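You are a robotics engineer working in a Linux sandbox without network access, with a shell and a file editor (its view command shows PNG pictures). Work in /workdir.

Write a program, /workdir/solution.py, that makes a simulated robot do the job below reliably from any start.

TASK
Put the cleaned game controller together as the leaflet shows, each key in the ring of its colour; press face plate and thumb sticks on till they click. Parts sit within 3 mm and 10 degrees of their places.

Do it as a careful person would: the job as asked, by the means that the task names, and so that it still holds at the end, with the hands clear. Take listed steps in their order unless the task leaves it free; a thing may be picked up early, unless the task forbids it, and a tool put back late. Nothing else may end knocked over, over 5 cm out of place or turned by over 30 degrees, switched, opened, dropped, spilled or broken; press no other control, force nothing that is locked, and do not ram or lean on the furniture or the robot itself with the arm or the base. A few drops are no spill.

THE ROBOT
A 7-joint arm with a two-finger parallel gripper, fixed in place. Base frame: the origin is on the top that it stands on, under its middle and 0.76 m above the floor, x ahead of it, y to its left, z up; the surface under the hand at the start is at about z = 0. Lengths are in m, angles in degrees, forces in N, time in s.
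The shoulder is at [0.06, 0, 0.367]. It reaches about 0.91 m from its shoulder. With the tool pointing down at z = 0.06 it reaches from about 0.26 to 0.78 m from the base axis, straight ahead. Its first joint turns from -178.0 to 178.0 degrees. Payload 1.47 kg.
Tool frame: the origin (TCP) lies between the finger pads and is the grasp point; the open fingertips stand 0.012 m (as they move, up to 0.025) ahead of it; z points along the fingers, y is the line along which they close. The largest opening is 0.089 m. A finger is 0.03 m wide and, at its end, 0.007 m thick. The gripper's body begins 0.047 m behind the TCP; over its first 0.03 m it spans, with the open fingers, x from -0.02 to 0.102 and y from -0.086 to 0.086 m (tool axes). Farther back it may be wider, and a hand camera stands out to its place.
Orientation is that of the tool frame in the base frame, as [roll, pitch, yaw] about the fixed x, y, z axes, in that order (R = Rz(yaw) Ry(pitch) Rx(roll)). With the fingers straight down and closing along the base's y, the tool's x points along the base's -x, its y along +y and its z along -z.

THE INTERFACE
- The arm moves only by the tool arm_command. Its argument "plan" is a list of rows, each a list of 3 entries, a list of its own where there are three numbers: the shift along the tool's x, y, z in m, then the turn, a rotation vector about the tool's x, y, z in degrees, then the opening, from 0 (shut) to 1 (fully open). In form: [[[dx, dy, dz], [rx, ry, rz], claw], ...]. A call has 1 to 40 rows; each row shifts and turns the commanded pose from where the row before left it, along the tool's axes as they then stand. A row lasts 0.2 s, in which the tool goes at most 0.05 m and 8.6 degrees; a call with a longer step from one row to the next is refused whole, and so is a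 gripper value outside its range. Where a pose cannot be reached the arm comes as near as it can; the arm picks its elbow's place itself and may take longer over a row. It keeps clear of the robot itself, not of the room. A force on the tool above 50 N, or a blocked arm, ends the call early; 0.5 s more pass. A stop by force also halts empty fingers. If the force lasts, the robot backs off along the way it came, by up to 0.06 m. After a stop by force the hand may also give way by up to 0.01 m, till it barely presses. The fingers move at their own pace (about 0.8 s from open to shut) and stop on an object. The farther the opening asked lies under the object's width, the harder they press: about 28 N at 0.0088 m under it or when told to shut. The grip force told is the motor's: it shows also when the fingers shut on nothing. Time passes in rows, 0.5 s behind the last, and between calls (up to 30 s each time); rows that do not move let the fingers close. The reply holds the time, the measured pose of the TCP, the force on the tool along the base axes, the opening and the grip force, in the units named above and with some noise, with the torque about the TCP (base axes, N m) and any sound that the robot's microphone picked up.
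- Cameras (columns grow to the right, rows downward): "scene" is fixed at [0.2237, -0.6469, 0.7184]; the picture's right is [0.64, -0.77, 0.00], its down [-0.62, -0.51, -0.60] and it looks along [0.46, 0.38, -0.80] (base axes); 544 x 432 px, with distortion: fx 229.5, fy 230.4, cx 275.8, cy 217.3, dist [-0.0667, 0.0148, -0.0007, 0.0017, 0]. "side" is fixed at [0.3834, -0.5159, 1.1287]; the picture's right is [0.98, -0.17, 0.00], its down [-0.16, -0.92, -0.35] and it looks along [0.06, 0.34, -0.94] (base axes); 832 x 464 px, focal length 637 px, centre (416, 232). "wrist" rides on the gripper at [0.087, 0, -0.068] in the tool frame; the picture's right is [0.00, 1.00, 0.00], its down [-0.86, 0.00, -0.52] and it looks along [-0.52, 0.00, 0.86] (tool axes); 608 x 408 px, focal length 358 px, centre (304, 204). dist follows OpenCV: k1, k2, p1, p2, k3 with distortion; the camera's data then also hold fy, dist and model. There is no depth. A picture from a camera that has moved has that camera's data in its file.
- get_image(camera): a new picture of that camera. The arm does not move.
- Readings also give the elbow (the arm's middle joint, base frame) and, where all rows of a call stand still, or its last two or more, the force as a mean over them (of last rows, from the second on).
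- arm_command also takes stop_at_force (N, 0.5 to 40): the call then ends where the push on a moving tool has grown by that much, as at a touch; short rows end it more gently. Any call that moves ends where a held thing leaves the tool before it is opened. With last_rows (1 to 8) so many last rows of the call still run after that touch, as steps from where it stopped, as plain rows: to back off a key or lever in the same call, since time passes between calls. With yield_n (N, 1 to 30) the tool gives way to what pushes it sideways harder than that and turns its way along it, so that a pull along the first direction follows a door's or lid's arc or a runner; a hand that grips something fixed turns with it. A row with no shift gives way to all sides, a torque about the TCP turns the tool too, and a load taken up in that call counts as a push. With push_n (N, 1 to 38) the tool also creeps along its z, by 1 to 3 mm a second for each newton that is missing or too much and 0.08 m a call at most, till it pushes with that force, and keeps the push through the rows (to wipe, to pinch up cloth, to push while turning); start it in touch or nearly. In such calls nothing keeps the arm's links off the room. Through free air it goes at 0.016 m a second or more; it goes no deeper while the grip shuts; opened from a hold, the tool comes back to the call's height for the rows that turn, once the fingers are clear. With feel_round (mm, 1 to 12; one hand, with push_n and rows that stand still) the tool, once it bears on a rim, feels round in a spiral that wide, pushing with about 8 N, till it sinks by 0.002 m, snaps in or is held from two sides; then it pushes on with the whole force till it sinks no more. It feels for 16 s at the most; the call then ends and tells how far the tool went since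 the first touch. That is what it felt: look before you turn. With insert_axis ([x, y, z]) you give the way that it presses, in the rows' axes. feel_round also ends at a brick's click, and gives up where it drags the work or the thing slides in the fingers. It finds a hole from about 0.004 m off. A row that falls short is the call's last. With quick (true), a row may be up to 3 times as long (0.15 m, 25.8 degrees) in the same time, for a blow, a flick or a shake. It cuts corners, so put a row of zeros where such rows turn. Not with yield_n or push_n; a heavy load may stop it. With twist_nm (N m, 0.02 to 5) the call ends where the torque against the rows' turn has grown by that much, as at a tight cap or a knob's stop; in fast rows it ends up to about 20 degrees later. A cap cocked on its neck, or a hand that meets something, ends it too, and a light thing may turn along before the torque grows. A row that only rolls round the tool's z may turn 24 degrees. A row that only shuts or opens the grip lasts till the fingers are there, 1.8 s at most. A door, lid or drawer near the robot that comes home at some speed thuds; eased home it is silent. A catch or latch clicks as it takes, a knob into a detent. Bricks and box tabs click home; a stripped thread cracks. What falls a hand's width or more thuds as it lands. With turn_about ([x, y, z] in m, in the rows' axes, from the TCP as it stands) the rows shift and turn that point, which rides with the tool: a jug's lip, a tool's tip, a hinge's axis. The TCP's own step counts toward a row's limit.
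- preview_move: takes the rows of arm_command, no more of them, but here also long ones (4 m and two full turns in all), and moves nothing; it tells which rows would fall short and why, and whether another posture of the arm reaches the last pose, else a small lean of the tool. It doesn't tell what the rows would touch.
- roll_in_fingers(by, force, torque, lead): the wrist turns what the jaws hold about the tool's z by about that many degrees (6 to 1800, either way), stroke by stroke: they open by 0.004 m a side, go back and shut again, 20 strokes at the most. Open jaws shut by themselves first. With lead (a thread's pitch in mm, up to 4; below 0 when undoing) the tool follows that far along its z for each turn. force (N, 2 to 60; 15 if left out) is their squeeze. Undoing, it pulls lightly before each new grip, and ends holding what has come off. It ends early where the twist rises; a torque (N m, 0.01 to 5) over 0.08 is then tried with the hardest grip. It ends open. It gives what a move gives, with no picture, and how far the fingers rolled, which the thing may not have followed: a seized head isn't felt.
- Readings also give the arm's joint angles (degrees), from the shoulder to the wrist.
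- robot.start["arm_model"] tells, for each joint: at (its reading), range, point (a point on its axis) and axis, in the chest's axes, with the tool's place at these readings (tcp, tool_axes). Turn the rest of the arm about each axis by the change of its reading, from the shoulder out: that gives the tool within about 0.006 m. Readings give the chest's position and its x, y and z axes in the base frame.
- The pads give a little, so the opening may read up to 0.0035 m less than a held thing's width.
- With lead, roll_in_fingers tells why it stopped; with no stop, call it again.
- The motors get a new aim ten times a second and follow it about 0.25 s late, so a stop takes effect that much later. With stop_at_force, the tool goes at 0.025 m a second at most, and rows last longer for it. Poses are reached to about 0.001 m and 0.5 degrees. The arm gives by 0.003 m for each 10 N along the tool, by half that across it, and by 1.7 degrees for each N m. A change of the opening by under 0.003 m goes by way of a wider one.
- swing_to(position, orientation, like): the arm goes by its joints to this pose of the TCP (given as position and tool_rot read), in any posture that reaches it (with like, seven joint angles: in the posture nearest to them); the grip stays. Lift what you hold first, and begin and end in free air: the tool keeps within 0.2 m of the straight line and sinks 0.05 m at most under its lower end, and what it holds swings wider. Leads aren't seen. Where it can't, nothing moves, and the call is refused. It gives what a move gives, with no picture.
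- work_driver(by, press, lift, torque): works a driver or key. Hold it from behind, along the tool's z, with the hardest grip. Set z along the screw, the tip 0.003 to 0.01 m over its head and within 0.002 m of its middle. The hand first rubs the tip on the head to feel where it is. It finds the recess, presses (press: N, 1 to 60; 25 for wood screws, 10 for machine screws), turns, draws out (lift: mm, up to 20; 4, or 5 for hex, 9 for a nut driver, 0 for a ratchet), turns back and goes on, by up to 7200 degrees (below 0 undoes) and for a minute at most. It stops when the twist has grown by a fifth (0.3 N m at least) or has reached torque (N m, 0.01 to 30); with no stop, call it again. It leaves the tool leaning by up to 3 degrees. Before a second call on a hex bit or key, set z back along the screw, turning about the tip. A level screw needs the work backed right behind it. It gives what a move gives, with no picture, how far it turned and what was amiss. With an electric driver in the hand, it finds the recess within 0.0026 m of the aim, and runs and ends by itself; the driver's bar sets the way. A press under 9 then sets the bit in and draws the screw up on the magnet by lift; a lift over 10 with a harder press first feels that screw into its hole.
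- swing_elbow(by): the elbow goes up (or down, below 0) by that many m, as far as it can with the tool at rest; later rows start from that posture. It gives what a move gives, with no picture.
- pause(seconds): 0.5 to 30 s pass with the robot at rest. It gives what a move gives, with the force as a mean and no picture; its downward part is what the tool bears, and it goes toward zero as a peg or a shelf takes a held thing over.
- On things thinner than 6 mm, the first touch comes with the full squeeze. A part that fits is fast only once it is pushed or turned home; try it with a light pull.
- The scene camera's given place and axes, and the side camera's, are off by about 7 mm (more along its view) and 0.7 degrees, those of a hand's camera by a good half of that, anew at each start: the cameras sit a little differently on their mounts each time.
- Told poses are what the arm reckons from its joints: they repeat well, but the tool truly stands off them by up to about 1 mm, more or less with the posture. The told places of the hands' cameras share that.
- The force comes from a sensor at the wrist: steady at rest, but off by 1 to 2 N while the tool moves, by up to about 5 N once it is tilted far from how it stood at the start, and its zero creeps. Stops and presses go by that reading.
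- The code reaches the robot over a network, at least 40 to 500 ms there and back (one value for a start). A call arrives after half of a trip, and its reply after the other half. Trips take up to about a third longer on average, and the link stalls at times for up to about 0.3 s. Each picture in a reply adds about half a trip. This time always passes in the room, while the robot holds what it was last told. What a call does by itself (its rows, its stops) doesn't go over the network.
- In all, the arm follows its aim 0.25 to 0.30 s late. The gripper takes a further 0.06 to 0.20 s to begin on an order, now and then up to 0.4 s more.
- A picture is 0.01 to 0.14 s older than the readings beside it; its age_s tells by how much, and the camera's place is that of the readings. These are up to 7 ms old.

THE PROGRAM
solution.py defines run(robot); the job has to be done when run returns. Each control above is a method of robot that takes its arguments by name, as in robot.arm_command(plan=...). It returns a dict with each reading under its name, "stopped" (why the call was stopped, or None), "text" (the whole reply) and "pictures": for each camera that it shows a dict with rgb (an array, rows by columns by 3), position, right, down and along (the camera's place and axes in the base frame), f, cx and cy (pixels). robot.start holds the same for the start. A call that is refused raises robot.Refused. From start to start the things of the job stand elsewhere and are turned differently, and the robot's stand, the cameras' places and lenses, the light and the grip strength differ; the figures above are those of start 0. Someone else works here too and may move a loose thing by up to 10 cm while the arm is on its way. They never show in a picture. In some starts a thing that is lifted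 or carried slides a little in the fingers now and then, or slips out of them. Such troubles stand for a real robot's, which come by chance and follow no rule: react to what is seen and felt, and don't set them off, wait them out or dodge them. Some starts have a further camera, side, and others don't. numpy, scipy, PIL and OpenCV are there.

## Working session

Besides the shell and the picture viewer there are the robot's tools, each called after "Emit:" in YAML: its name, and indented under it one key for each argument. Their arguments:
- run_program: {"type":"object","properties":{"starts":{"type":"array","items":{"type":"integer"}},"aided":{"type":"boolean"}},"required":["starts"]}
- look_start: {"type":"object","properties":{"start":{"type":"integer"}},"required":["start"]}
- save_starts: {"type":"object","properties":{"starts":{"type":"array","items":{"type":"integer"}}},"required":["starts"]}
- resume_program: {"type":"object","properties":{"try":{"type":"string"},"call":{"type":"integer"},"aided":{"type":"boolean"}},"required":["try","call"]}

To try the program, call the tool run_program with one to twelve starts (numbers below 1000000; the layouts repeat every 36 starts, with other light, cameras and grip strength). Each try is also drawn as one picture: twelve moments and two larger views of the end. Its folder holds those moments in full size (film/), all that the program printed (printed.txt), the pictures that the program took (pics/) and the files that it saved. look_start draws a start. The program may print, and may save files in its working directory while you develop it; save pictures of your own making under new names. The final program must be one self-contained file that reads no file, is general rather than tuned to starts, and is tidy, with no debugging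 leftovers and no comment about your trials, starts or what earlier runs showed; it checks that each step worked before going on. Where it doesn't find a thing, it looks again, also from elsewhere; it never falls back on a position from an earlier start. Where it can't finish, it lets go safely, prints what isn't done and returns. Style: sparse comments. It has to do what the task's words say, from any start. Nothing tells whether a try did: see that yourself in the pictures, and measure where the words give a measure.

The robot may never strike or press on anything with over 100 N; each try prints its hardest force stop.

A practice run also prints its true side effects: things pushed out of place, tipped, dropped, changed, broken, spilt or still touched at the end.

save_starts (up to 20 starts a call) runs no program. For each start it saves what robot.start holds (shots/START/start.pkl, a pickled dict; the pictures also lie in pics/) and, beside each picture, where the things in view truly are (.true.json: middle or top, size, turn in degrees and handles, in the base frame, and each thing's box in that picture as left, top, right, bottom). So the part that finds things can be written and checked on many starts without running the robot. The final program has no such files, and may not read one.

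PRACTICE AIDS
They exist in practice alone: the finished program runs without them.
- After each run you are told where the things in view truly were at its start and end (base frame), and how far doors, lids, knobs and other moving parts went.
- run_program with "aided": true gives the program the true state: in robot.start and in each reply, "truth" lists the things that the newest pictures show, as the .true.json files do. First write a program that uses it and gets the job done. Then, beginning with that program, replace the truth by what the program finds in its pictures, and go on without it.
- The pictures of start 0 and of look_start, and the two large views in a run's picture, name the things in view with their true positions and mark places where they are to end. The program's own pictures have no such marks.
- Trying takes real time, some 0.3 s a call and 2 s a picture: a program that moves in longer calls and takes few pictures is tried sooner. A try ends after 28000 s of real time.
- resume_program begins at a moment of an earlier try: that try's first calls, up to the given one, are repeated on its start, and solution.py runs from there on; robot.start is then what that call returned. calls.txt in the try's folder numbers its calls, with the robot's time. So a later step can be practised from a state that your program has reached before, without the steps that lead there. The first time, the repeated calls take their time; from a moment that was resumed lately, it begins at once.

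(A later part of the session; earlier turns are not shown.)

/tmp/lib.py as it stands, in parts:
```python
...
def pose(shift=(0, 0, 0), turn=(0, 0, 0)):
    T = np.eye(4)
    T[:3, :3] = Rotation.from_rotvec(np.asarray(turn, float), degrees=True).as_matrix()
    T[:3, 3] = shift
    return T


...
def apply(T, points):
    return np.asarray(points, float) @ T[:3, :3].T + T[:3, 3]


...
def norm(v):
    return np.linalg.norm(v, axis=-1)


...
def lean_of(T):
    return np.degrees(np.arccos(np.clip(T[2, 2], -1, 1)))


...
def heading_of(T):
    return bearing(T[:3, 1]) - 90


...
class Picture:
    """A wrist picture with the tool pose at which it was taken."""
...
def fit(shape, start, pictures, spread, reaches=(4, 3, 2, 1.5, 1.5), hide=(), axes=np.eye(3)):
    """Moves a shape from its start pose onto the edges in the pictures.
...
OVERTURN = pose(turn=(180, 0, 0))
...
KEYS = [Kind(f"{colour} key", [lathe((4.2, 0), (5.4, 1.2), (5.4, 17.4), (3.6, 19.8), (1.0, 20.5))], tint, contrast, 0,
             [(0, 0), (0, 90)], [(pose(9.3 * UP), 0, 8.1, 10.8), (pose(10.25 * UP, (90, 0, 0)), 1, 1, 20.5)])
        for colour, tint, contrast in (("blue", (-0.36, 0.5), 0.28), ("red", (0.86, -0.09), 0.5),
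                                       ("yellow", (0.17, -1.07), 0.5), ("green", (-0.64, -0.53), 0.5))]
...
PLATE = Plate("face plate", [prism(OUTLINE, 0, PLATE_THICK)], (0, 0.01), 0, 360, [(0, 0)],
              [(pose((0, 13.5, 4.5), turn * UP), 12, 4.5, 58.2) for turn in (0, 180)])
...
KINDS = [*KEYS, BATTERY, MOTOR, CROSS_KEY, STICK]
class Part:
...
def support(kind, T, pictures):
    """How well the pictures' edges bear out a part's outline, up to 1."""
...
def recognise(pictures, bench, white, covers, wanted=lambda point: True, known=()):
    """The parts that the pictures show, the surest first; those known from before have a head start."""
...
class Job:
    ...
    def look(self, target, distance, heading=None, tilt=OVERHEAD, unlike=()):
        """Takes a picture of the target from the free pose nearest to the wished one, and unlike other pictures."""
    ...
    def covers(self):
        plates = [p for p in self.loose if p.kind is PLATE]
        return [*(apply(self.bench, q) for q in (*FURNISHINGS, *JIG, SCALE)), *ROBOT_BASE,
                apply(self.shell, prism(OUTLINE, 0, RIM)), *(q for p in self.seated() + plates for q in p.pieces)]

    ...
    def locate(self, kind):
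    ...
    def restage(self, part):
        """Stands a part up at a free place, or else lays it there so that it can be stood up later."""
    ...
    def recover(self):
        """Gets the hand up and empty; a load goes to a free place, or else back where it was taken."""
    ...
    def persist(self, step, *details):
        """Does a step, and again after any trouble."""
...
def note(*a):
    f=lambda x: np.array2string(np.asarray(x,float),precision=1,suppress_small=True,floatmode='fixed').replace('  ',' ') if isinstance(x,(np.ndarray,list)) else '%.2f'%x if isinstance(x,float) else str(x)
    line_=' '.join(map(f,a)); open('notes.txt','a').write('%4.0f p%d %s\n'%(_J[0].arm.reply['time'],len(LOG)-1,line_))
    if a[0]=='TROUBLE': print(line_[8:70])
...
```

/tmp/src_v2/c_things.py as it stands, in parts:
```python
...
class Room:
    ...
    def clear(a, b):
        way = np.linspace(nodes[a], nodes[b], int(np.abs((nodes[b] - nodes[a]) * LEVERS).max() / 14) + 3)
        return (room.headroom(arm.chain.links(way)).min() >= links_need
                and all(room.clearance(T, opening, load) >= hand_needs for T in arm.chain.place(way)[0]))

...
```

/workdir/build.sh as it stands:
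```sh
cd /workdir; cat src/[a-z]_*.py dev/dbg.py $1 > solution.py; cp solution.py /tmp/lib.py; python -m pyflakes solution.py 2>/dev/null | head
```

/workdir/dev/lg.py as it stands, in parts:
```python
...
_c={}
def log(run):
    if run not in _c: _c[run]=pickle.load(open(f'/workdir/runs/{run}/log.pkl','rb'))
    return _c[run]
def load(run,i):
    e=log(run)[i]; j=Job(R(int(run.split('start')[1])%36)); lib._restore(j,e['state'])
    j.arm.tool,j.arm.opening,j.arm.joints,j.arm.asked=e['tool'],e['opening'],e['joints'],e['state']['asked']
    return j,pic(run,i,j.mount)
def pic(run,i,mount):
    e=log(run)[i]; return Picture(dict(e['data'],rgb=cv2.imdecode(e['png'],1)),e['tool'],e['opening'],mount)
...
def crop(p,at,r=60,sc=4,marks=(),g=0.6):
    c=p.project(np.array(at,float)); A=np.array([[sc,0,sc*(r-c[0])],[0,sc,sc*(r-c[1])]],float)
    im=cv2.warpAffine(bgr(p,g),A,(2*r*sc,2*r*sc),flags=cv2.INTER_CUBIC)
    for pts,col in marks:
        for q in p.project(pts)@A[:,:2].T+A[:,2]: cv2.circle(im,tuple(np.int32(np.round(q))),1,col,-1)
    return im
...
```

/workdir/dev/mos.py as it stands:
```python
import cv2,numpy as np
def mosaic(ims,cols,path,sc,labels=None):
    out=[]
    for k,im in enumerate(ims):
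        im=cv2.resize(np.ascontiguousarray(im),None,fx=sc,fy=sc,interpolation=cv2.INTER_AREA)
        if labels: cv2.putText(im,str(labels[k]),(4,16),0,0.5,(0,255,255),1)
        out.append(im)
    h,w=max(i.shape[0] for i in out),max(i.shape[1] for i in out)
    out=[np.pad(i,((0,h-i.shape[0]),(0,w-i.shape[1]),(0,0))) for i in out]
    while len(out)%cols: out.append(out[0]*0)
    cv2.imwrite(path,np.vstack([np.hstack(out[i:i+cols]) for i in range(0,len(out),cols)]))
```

View /tmp/m.png

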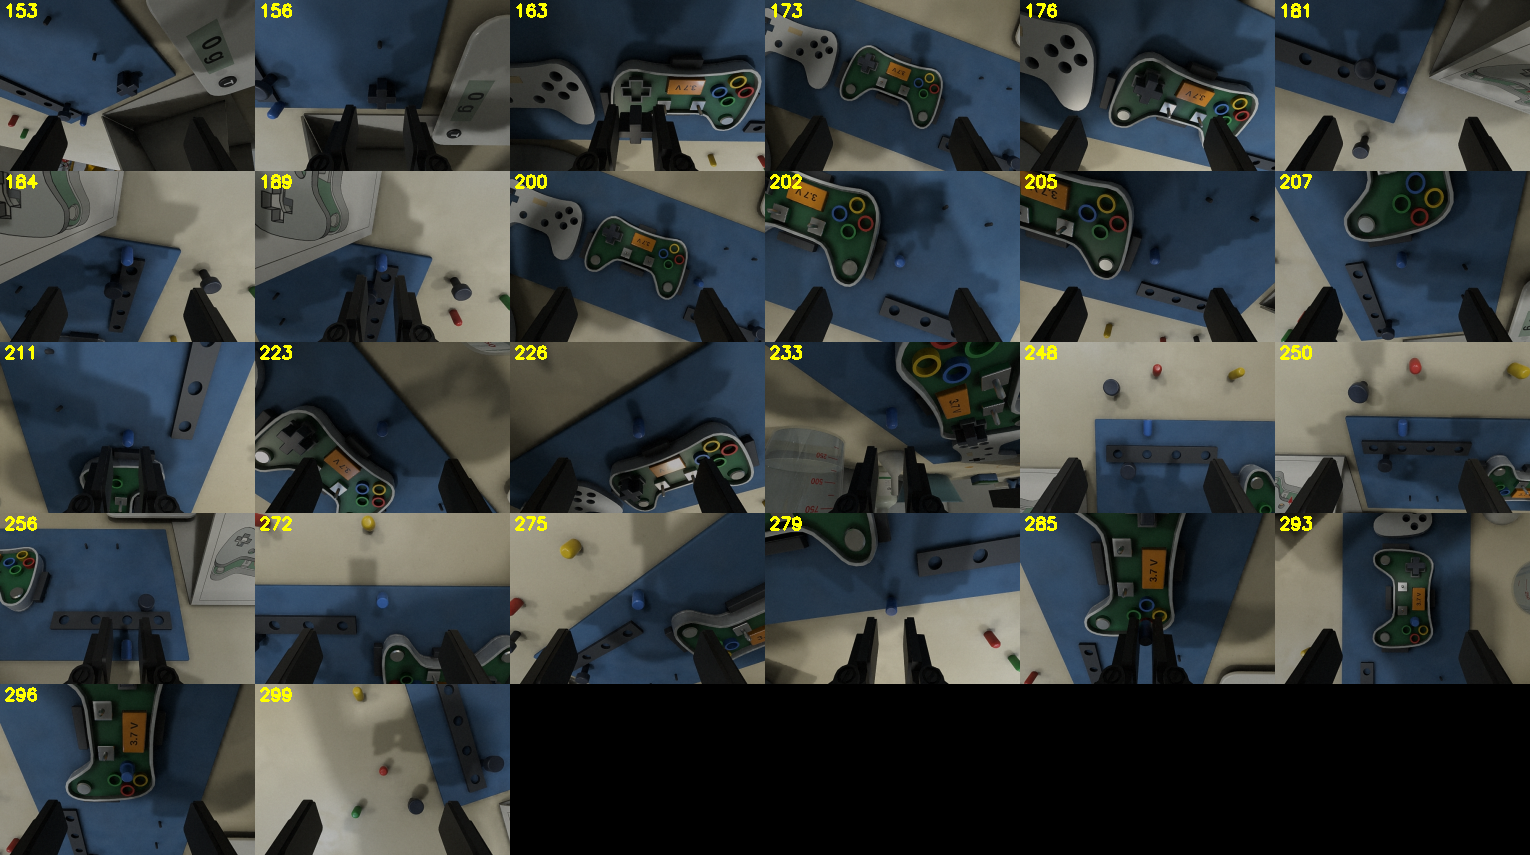

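View /tmp/m2.png

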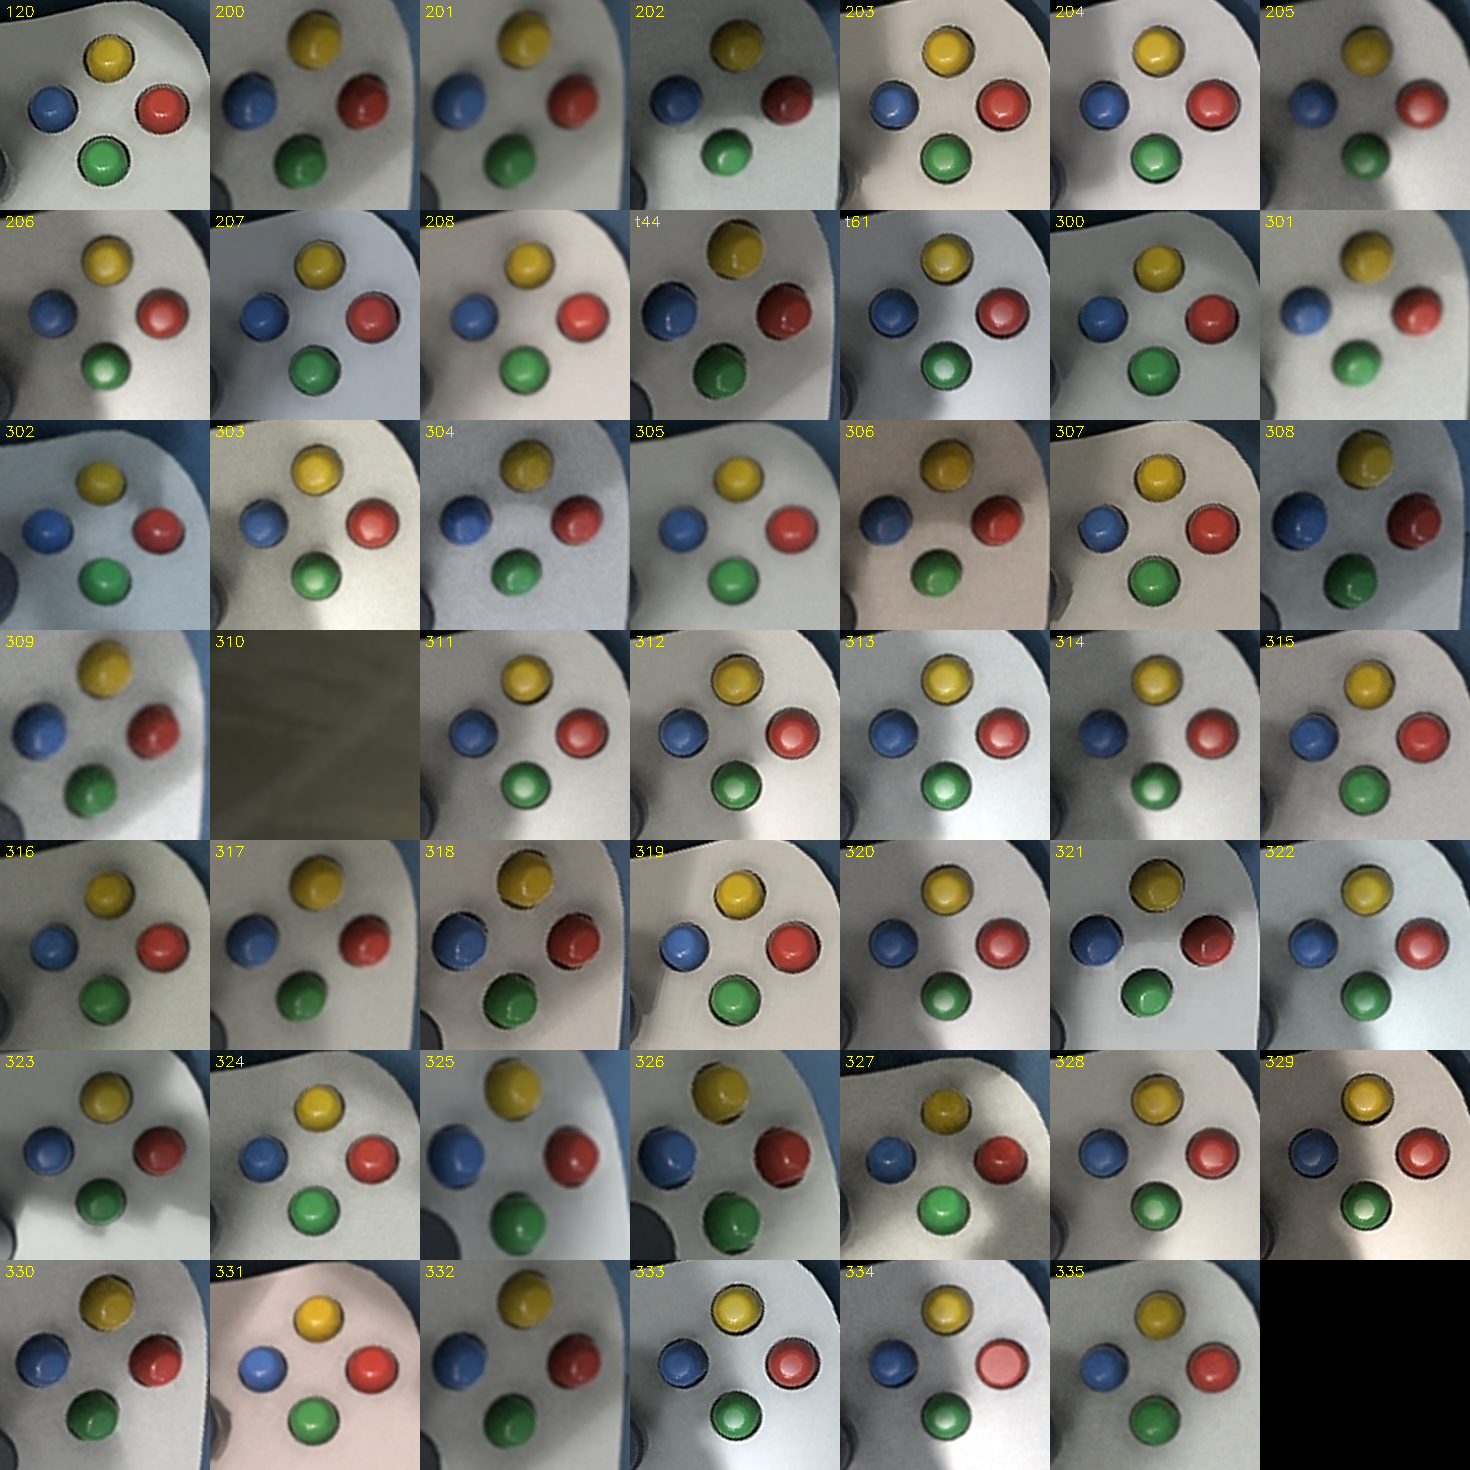

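```bash
cd /workdir && cat > /tmp/flip.py <<'E'

SAMPLES=[]
def _sample(j,kind,true,n):
    h0=heading_of(j.arm.tool); p=true[:3,3]
    for k in range(n):
        with contextlib.suppress(NoWay):
            pics=[j.look(p,150,h0+70*k if k else None,25)]; idx=[len(LOG)-1]
            pics.append(j.look(p,140,tilt=-5,unlike=pics)); idx.append(len(LOG)-1)
            true=fit(kind,true,pics,(3,3,0.4,0.2,0.2,10))[0]
            if k==0:
                pics.append(j.look(p,115,tilt=-25,unlike=pics)); idx.append(len(LOG)-1)
            SAMPLES.append((KINDS.index(kind),true,idx)); note('SAMPLE',kind.name,lean_of(true),idx,support(kind,true,pics))
            pickle.dump(SAMPLES,open('samples.pkl','wb'))
    return true
def _flip(j,kind):
    part=j.locate(kind)
    if lean_of(part.pose)>10: return
    true=_sample(j,kind,part.pose,1)
    for n in range(3):
        j.loose=[p for p in j.loose if p.kind is not kind]
        part=Part(kind,true@OVERTURN,1,True); j.loose.append(part)
        try:
            if not j.restage(part): return
        except Trouble as t:
            note('TROUBLE',t); j.recover(); return
        goal=[p for p in j.loose if p.kind is kind][-1].pose
        true=_sample(j,kind,goal@OVERTURN,2)
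        j.loose=[p for p in j.loose if p.kind is not kind]+[Part(kind,true,1,True)]
        if lean_of(true)>170: return
def _asm(j):
    j.persist(j.prepare)
    for kind in KEYS: j.persist(_flip,j,kind)
Job.assemble=_asm
E
sh build.sh /tmp/flip.py
```

```text
(no output)
```

Emit:
run_program:
  starts: [413,430,433,421,417,414]
  aided: true

```text
start 413: the program ran to its end; ended at 395 s after 184 calls; force stops 0; side effects: gp green on the floor; picture: runs/075_start413/film.png
truly, at the start (base frame, m): 
truly, at the end (base frame, m): rumble motor middle [0.447, -0.249, 0.013], turned 70.0 degrees; rumble motor middle [0.489, -0.267, 0.007], turned -55.0 degrees; orange battery middle [0.491, -0.151, 0.013], turned 130.0 degrees; yellow push key middle [0.292, -0.183, 0.006], turned -139.0 degrees; red push key middle [0.424, -0.22, 0.016], turned 36.0 degrees; green push key middle [0.036, -1.218, -0.754], turned 51.0 degrees; blue push key middle [0.499, -0.231, 0.016], turned 123.0 degrees; cross key middle [0.564, -0.129, 0.016], turned -45.0 degrees; face plate middle [0.22, 0.117, 0.011], turned -45.0 degrees; thumb stick middle [0.384, -0.348, 0.012], turned 158.0 degrees; thumb stick middle [0.477, -0.199, 0.018], turned -17.0 degrees; controller leaflet middle [0.742, -0.318, 0.133], turned -45.0 degrees; controller shell middle [0.349, -0.011, 0.022], turned -45.0 degrees
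truly, parts that move: kitchen scale tare button slides from 0 (shut) to 2 (open) mm: -0 at the start, -0 to -0 on the way, -0 at the end
the fingers missed the blue key
stopped in row 4: the held thing left the tool; the commanded 
the fingers missed the yellow key
the held thing left the tool; the commanded pose is now the me
filled 0 clicks 0 cpu 115

start 430: the program ran to its end; ended at 415 s after 196 calls; force stops 0; side effects: none; picture: runs/075_start430/film.png
truly, at the start (base frame, m): 
truly, at the end (base frame, m): 
truly, parts that move: right bench drawer slides from 0 (shut) to 310 (open) mm: 0 at the start, 0 to 0 on the way, 0 at the end; kitchen scale tare button slides from 0 (shut) to 2 (open) mm: -0 at the start, -0 to -0 on the way, -0 at the end
the fingers missed the blue key
the fingers missed the yellow key
the green key is no longer where it was seen
filled 0 clicks 0 cpu 103

start 433: the program ran to its end; ended at 464 s after 244 calls; force stops 0; side effects: none; picture: runs/075_start433/film.png
truly, at the start (base frame, m): 
truly, at the end (base frame, m): rumble motor middle [0.557, -0.314, 0.007], turned -160.0 degrees; rumble motor middle [0.668, -0.377, 0.007], turned 137.0 degrees; orange battery middle [0.652, -0.259, 0.013], turned 81.0 degrees; yellow push key middle [0.579, -0.162, 0.012], turned -33.0 degrees; red push key middle [0.524, -0.248, 0.016], turned 37.0 degrees; green push key middle [0.406, -0.357, 0.006], turned 68.0 degrees; blue push key middle [0.465, -0.147, 0.012], turned -164.0 degrees; cross key middle [0.529, -0.383, 0.01], turned -85.0 degrees; face plate middle [0.362, 0.047, 0.011], turned -45.0 degrees; thumb stick middle [0.633, -0.131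, 0.018], turned -45.0 degrees; thumb stick middle [0.703, -0.198, 0.018], turned -67.0 degrees; right bench drawer middle [0.593, -0.454, -0.127], slid to 0.0 (shut 0.0, open 0.31); controller shell middle [0.491, -0.082, 0.022], turned -45.0 degrees; blue work mat middle [0.495, -0.078, 0.008], turned -45.0 degrees; controller leaflet middle [0.884, -0.389, 0.133], turned -45.0 degrees; kitchen scale middle [0.838, -0.081, 0.009], turned -45.0 degrees
truly, parts that move: right bench drawer slides from 0 (shut) to 310 (open) mm: 0 at the start, 0 to 0 on the way, 0 at the end; kitchen scale tare button slides from 0 (shut) to 2 (open) mm: -0 at the start, -0 to -0 on the way, -0 at the end; left bench drawer slides from 0 (shut) to 310 (open) mm: 0 at the start, 0 to 0 on the way, 0 at the end
the fingers missed the blue key
stopped in row 4: the held thing left the tool; the commanded 
the held thing left the tool; the commanded pose is now the me
the held thing left the tool; the commanded pose is now the me
filled 0 clicks 0 cpu 104

start 421: the program ran to its end; ended at 617 s after 281 calls; force stops 0; side effects: none; picture: runs/075_start421/film.png
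truly, at the start (base frame, m): 
truly, at the end (base frame, m): rumble motor middle [0.717, -0.148, 0.013], turned 41.0 degrees; rumble motor middle [0.423, -0.258, 0.007], turned 157.0 degrees; orange battery middle [0.576, -0.391, 0.007], turned -143.0 degrees; yellow push key middle [0.524, -0.246, 0.016], turned -91.0 degrees; red push key middle [0.482, -0.206, 0.016], turned -74.0 degrees; green push key middle [0.565, -0.29, 0.016], turned -34.0 degrees; blue push key middle [0.612, -0.317, 0.016], turned -156.0 degrees; cross key middle [0.705, -0.2, 0.016], turned -45.0 degrees; face plate middle [0.384, 0.072, 0.011], turned 38.0 degrees; thumb stick middle [0.647, -0.23, 0.018], turned -18.0 degrees; thumb stick middle [0.513, -0.314, 0.012], turned -7.0 degrees; blue work mat middle [0.495, -0.078, 0.008], turned -45.0 degrees; controller shell middle [0.491, -0.082, 0.022], turned -45.0 degrees; right bench drawer middle [0.593, -0.454, -0.127], slid to 0.0 (shut 0.0, open 0.31); kitchen scale tare button middle [0.816, -0.181, 0.019], slid to -0.0 (shut 0.0, open 0.002); controller leaflet middle [0.884, -0.389, 0.133], turned -45.0 degrees
truly, parts that move: right bench drawer slides from 0 (shut) to 310 (open) mm: 0 at the start, 0 to 0 on the way, 0 at the end; kitchen scale tare button slides from 0 (shut) to 2 (open) mm: -0 at the start, -0 to -0 on the way, -0 at the end
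the blue key is no longer where it was seen
the fingers missed the yellow key
stopped in row 3: the held thing left the tool; the commanded 
filled 0 clicks 0 cpu 122

start 417: the program ran to its end; ended at 451 s after 245 calls; force stops 0; side effects: none; picture: runs/075_start417/film.png
truly, at the start (base frame, m): rumble motor middle [0.555, -0.138, 0.013], turned -45.0 degrees; rumble motor middle [0.572, -0.203, 0.013], turned 24.0 degrees; orange battery middle [0.619, -0.181, 0.013], turned 174.0 degrees; yellow push key middle [0.597, -0.297, 0.01], turned -97.0 degrees; red push key middle [0.36, -0.256, 0.01], turned 169.0 degrees; green push key middle [0.591, -0.404, 0.01], turned -50.0 degrees; blue push key middle [0.559, -0.314, 0.01], turned 111.0 degrees; cross key middle [0.67, -0.165, 0.016], turned -45.0 degrees; face plate middle [0.326, 0.082, 0.011], turned -45.0 degrees; thumb stick middle [0.375, 0.156, 0.018], turned 124.0 degrees; thumb stick middle [0.38, -0.192, 0.012], turned 60.0 degrees; controller shell middle [0.455, -0.047, 0.022], turned -45.0 degrees; blue work mat middle [0.46, -0.042, 0.008], turned -45.0 degrees
truly, at the end (base frame, m): rumble motor middle [0.555, -0.138, 0.013], turned -45.0 degrees; rumble motor middle [0.572, -0.203, 0.013], turned 24.0 degrees; orange battery middle [0.619, -0.181, 0.013], turned 174.0 degrees; yellow push key middle [0.599, -0.294, 0.01], turned -98.0 degrees; red push key middle [0.447, -0.169, 0.016], turned 21.0 degrees; green push key middle [0.536, -0.261, 0.016], turned -1.0 degrees; blue push key middle [0.489, -0.211, 0.016], turned 2.0 degrees; cross key middle [0.67, -0.165, 0.016], turned -45.0 degrees; face plate middle [0.326, 0.082, 0.011], turned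 -45.0 degrees; thumb stick middle [0.375, 0.156, 0.018], turned 124.0 degrees; thumb stick middle [0.38, -0.192, 0.012], turned 60.0 degrees; blue work mat middle [0.46, -0.042, 0.008], turned -45.0 degrees; controller shell middle [0.455, -0.047, 0.022], turned -45.0 degrees; right bench drawer middle [0.557, -0.419, -0.127], slid to 0.0 (shut 0.0, open 0.31); kitchen scale tare button middle [0.781, -0.146, 0.019], slid to -0.0 (shut 0.0, open 0.002); controller leaflet middle [0.848, -0.354, 0.133], turned -45.0 degrees
truly, parts that move: right bench drawer slides from 0 (shut) to 310 (open) mm: 0 at the start, 0 to 0 on the way, 0 at the end; kitchen scale tare button slides from 0 (shut) to 2 (open) mm: -0 at the start, -0 to -0 on the way, -0 at the end; left bench drawer slides from 0 (shut) to 310 (open) mm: 0 at the start, 0 to 0 on the way, 0 at the end
the fingers missed the yellow key
stopped in row 1: the held thing left the tool; the commanded 
filled 0 clicks 0 cpu 84

start 414: the program ran to its end; ended at 543 s after 318 calls; force stops 0; side effects: none; picture: runs/075_start414/film.png
truly, at the start (base frame, m): rumble motor middle [0.211, -0.448, 0.013], turned -146.0 degrees; rumble motor middle [0.245, -0.496, 0.013], turned -10.0 degrees; orange battery middle [0.084, -0.472, 0.007], turned 170.0 degrees; yellow push key middle [0.241, -0.465, 0.016], turned 162.0 degrees; red push key middle [0.06, -0.518, 0.01], turned 19.0 degrees; green push key middle [0.342, -0.52, 0.016], turned -136.0 degrees; blue push key middle [0.079, -0.405, 0.01], turned 97.0 degrees; cross key middle [0.307, -0.49, 0.016], turned -90.0 degrees; face plate middle [0.239, -0.073, 0.011], turned -90.0 degrees; thumb stick middle [0.085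, -0.293, 0.012], turned -112.0 degrees; thumb stick middle [0.164, -0.482, 0.018], turned -139.0 degrees; controller shell middle [0.239, -0.255, 0.022], turned -90.0 degrees; blue work mat middle [0.245, -0.255, 0.008], turned -90.0 degrees
truly, at the end (base frame, m): rumble motor middle [0.211, -0.448, 0.013], turned -146.0 degrees; rumble motor middle [0.245, -0.496, 0.013], turned -10.0 degrees; orange battery middle [0.084, -0.472, 0.007], turned 170.0 degrees; yellow push key middle [0.322, -0.253, 0.016], turned 101.0 degrees; red push key middle [0.146, -0.285, 0.016], turned 80.0 degrees; green push key middle [0.146, -0.455, 0.016], turned 42.0 degrees; blue push key middle [0.146, -0.336, 0.016], turned -6.0 degrees; cross key middle [0.307, -0.49, 0.016], turned -90.0 degrees; face plate middle [0.239, -0.073, 0.011], turned -90.0 degrees; thumb stick middle [0.085, -0.293, 0.012], turned -112.0 degrees; thumb stick middle [0.164, -0.482, 0.018], turned -139.0 degrees; controller shell middle [0.239, -0.255, 0.022], turned -90.0 degrees; blue work mat middle [0.245, -0.255, 0.008], turned -90.0 degrees; right bench drawer middle [0.048, -0.59, -0.127], slid to 0.0 (shut 0.0, open 0.31); kitchen scale tare button middle [0.399, -0.555, 0.019], slid to -0.0 (shut 0.0, open 0.002); controller leaflet middle [0.3, -0.75, 0.133], turned -90.0 degrees
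truly, parts that move: kitchen scale tare button slides from 0 (shut) to 2 (open) mm: -0 at the start, -0 to -0 on the way, -0 at the end; right bench drawer slides from 0 (shut) to 310 (open) mm: 0 at the start, 0 to 0 on the way, 0 at the end
filled 0 clicks 0 cpu 95
```

```bash
cd /workdir && cp dev/final_v2.py solution.py; for r in 413 433 430; do grep -v "rings\|plate" runs/075_start$r/notes.txt | cut -c1-170; echo; done
```

```text
 111 p17 SAMPLE blue key 0.04 [15.0 16.0 17.0] 0.64
 111 p17 restage blue key 179.96 90.00 [-7.0 0.0 28.9] 1.95 [ 80.0 -94.0  5.4] 117.81 159.01
 124 p18 hover [ 0.2 -2.2 -0.0] 0.73
 130 p18 gripped 0.00 [ 0.0 -1.8 1.9]
 130 p18 TROUBLE the fingers missed the blue key
 133 p18 TROUBLE stopped in row 4: the held thing left the tool; the commanded pose is now the measured one
 171 p25 SAMPLE red key 0.05 [23.0 24.0 25.0] 0.81
 171 p25 restage red key 179.95 90.00 [-10.1  0.0 29.0] 2.05 [ 80.0 -94.0  5.4] 48.80 100.21
 194 p26 hover [ 0.3 -0.5 0.0] 0.84
 201 p26 gripped 10.90 [-0.6 -0.8 -1.1]
 203 p26 halved [-44.5 33.7  3.2 112.7  0.0 58.6  4.2] [ -65.8  35.9  13.0 119.0  27.4  83.4 -159.6]
 231 p29 SAMPLE red key 89.99 [27.0 28.0 29.0] 0.76
 241 p31 SAMPLE red key 89.99 [30.0 31.0] 0.83
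 241 p31 restage red key 90.01 0.00 [-9.5 0.0 26.4] 3.41 [200.0 -94.0 10.2] 52.54 52.54
 255 p32 hover [-0.2 0.5 -0.0] 0.71
 262 p32 gripped 10.90 [ 0.2 -0.3 -0.7]
 296 p35 SAMPLE red key 179.99 [33.0 34.0 35.0] 0.88
 304 p37 SAMPLE red key 179.97 [36.0 37.0] 0.83
 324 p42 SAMPLE yellow key 0.02 [40.0 41.0 42.0] 0.82
 324 p42 restage yellow key 179.98 90.00 [-8.5 0.0 29.0] 2.51 [ 180.0 -160.0  -0.6] 69.15 101.83
 334 p43 hover [ 0.8 -1.9 0.0] 0.81
 340 p43 gripped 1.20 [-0.7 0.1 0.7]
 340 p43 TROUBLE the fingers missed the yellow key
 365 p48 SAMPLE green key 0.05 [46.0 47.0 48.0] 0.67
 365 p48 restage green key 179.95 90.00 [-8.5 0.0 29.0] 2.51 [ 180.0 -160.0  -0.6] 74.75 107.43
 380 p49 hover [-1.4 0.7 0.0] 0.75
 387 p49 gripped 10.90 [-0.4 0.5 -0.4]
 393 p49 TROUBLE the held thing left the tool; the commanded pose is now the measured one

  84 p17 SAMPLE blue key 7.32 [15.0 16.0 17.0] 0.70
  84 p17 restage blue key 172.68 90.00 [-8.5 0.0 27.9] 3.41 [ 0.0 -68.0  5.4] 35.52 71.56
 102 p18 hover [0.3 0.4 0.0] 0.46
 108 p18 gripped 0.00 [ 2.5 -0.2 3.4]
 108 p18 TROUBLE the fingers missed the blue key
 112 p18 TROUBLE stopped in row 4: the held thing left the tool; the commanded pose is now the measured one
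 134 p23 SAMPLE blue key 0.06 [21.0 22.0 23.0] 0.48
 134 p23 restage blue key 179.94 90.00 [-8.5 0.0 29.0] 2.51 [ 0.0 -68.0  5.4] 49.07 85.12
 151 p24 hover [-1.2 -1.4 0.0] 0.46
 157 p24 gripped 10.80 [ 0.1 0.0 -0.2]
 186 p27 SAMPLE blue key 90.00 [25.0 26.0 27.0] 0.59
 194 p29 SAMPLE blue key 90.01 [28.0 29.0] 0.74
 194 p29 restage blue key 89.99 0.00 [-9.5 0.0 25.4] 4.39 [ 80.0 -94.0 10.2] 33.07 33.07
 204 p30 hover [-1.2 1.1 0.0] 0.61
 211 p30 gripped 10.80 [-1.0 0.7 0.2]
 243 p33 SAMPLE blue key 179.96 [31.0 32.0 33.0] 0.72
 252 p35 SAMPLE blue key 179.95 [34.0 35.0] 0.70
 270 p40 SAMPLE red key 0.02 [38.0 39.0 40.0] 0.76
 270 p40 restage red key 179.98 90.00 [-8.5 0.0 29.0] 2.51 [ 0.0 -68.0  5.4] 42.09 78.70
 280 p41 hover [ 0.7 -1.3 -0.0] 0.84
 287 p41 gripped 10.80 [-0.0 0.8 -0.4]
 314 p44 SAMPLE red key 89.99 [42.0 43.0 44.0] 0.82
 322 p46 SAMPLE red key 90.00 [45.0 46.0] 0.87
 322 p46 restage red key 90.00 0.00 [-9.5 0.0 26.4] 3.41 [140.0 -94.0 10.2] 36.37 36.37
 331 p47 hover [-0.9 1.1 0.0] 0.76
 337 p47 gripped 10.80 [ 0.5 -0.6 -0.7]
 369 p50 SAMPLE red key 179.96 [48.0 49.0 50.0] 0.89
 377 p52 SAMPLE red key 179.97 [51.0 52.0] 0.83
 396 p57 SAMPLE yellow key 0.05 [55.0 56.0 57.0] 0.75
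 396 p57 restage yellow key 179.95 90.00 [-8.5 0.0 28.0] 3.51 [ 0.0 -68.0  5.4] 54.45 97.49
 410 p58 hover [0.7 0.5 0.0] 0.56
 416 p58 gripped 10.80 [ 0.5 -0.3 0.1]
 423 p58 TROUBLE the held thing left the tool; the commanded pose is now the measured one
 439 p63 SAMPLE green key 0.06 [61.0 62.0 63.0] 0.82
 439 p63 restage green key 179.94 90.00 [-8.5 0.0 28.0] 3.51 [ 0.0 -68.0  5.4] 51.73 94.77
 450 p64 hover [-0.0 2.0 -0.0] 0.80
 458 p64 gripped 10.80 [-0.3 0.6 -0.5]
 462 p64 TROUBLE the held thing left the tool; the commanded pose is now the measured one

  88 p17 SAMPLE blue key 0.01 [15.0 16.0 17.0] 0.54
  88 p17 restage blue key 179.99 90.00 [-8.5 0.0 29.0] 2.51 [ -0.0 -68.0  5.4] 76.12 112.67
 109 p18 hover [-2.1 1.9 0.0] 0.57
 115 p18 gripped 2.40 [-0.3 -0.0 -0.0]
 115 p18 TROUBLE the fingers missed the blue key
 151 p23 SAMPLE red key 0.06 [21.0 22.0 23.0] 0.77
 151 p23 restage red key 179.94 90.00 [-8.5 0.0 29.0] 2.51 [ -0.0 -68.0  5.4] 46.25 82.80
 165 p24 hover [-0.5 0.1 0.0] 0.76
 171 p24 gripped 10.80 [ 0.8 0.9 -0.6]
 202 p27 SAMPLE red key 89.99 [25.0 26.0 27.0] 0.78
 210 p29 SAMPLE red key 89.98 [28.0 29.0] 0.83
 210 p29 restage red key 90.02 0.00 [-9.5 0.0 26.4] 3.41 [ 80.0 -94.0 10.2] 40.97 40.97
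 221 p30 hover [-1.0 1.1 -0.0] 0.75
 227 p30 gripped 10.80 [ 0.5 -0.2 0.0]
 258 p33 SAMPLE red key 179.96 [31.0 32.0 33.0] 0.80
 265 p35 SAMPLE red key 179.97 [34.0 35.0] 0.81
 286 p40 SAMPLE yellow key 0.02 [38.0 39.0 40.0] 0.81
 286 p40 restage yellow key 179.98 90.00 [-8.5 0.0 29.0] 2.51 [ -0.0 -68.0  5.4] 43.60 86.36
 305 p41 hover [-1.8 1.3 0.0] 0.81
 311 p41 gripped 0.80 [ 0.0 0.4 -0.4]
 311 p41 TROUBLE the fingers missed the yellow key
 337 p46 SAMPLE green key 0.02 [44.0 45.0 46.0] 0.59
 337 p46 restage green key 179.98 90.00 [-10.0  0.0 26.0] 4.52 [ -0.0 -68.0  5.4] 33.61 76.38
 355 p47 hover [-0.5 0.0 0.0] 0.60
 362 p47 gripped 11.20 [-0.5 0.6 -0.3]
 393 p50 SAMPLE green key 90.00 [48.0 49.0 50.0] -0.01
 402 p52 SAMPLE green key 90.00 [51.0 52.0] -0.02
 402 p52 restage green key 90.00 0.00 [-9.5 0.0 26.4] 3.41 [-90.0 -94.0 10.2] 50.22 50.22
 413 p53 hover [ 0.4 0.1 -0.0] 0.07
 413 p53 TROUBLE the green key is no longer where it was seen
```

```bash
cd /workdir/dev && cat > mk_ends.py <<'E'
from lg import *
import lg,re
lib.note=lambda *a:None
out=[]
def raw(run,i): e=log(run)[i]; return (e['png'],e['data'],e['tool'],e['opening'])
for d in sorted(glob.glob('/workdir/runs/075*')):
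    run=d.split('/')[-1]
    for k,T,idx in pickle.load(open(d+'/samples.pkl','rb')):
        j,_=load(run,idx[0]); ps=[pic(run,i,j.mount) for i in idx]
        if support(KINDS[k],T,ps)>0.42: out.append(dict(src='rig',run=run,k=k,T=T,idx=idx,mount=j.mount,white=j.white,pics=[raw(run,i) for i in idx]))
    lg._c.clear()
print(len(out))
for d in sorted(sum((glob.glob(f'/workdir/runs/{a}*/log.pkl') for a in ('049','051','054','055','058','060')),[])):
    run=d.split('/')[-2]
    for l in open(d[:-7]+'notes.txt'):
        m=re.match(r' *\d+ p(\d+) found (\w+ key) \[(.*?)\] ([\d.]+)',l)
        if not m or m[2]=='cross key': continue
        i=int(m[1]); k=[q.name for q in KINDS].index(m[2])
        if i+1>=len(log(run)): continue
        j,_=load(run,i+1); c=apply(j.bench,np.array(m[3].split(),float))
        part=[p for p in j.loose if p.kind is KINDS[k] and norm(p.centre-c)<1]
        if part: T=part[0].pose
        elif float(m[4])<3: T=pose(c)
        else:
            ps=[pic(run,n,j.mount) for n in (i-1,i)]; j0,_=load(run,i)
            known=[p for p in j0.loose if p.sure and p.kind is not PLATE and norm(p.centre-c)<45]
            f=[q for q in recognise(ps,j0.bench,j0.white,j0.covers(),lambda q:norm((q-c)[:2])<40,known) if q.kind is KINDS[k]]
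            if not f: continue
            T=f[0].pose
        out.append(dict(src='log',run=run,k=k,T=T,idx=[i-1,i],mount=j.mount,white=j.white,pics=[raw(run,n) for n in (i-1,i)]))
    lg._c.clear()
pickle.dump(out,open('/tmp/ends.pkl','wb'))
import collections; print(collections.Counter((s['src'],int(round(lean_of(s['T'])/45)*45)) for s in out))
E
time python mk_ends.py; cat > ends_lib.py <<'E'
from lg import *
lib.note=lambda *a:None
S=pickle.load(open('/tmp/ends.pkl','rb'))
def pics(s): return [Picture(dict(d,rgb=cv2.imdecode(png,1)),t,o,s['mount']) for png,d,t,o in s['pics']]
def cr(p,T,sc=1.0):
    r=int(17*p.f/norm(p.eye-T[:3,3])); return cv2.resize(crop(p,T[:3,3],r,4,g=0.7),(128,128),interpolation=cv2.INTER_AREA)
E
python - <<'E'
from ends_lib import *
ims,ls=[],[]
for lean in (0,180,90):
    ss=[s for s in S if s['src']=='rig' and len(s['idx'])==3 and abs(lean_of(s['T'])-lean)<20]
    for s in ss[:12]:
        for p in pics(s): ims.append(cr(p,s['T'])); ls.append(f"{s['run'][-3:]} {lean}")
    while len(ims)%12: ims.append(ims[0]*0); ls.append('')
mosaic(ims,12,'/tmp/m.png',1,ls)
E
```

```text
80
Counter({('log', 0): 262, ('rig', 90): 28, ('rig', 0): 26, ('rig', 180): 26, ('log', 90): 26})
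real	0m58.795s
user	0m51.925s
sys	0m5.301s
```

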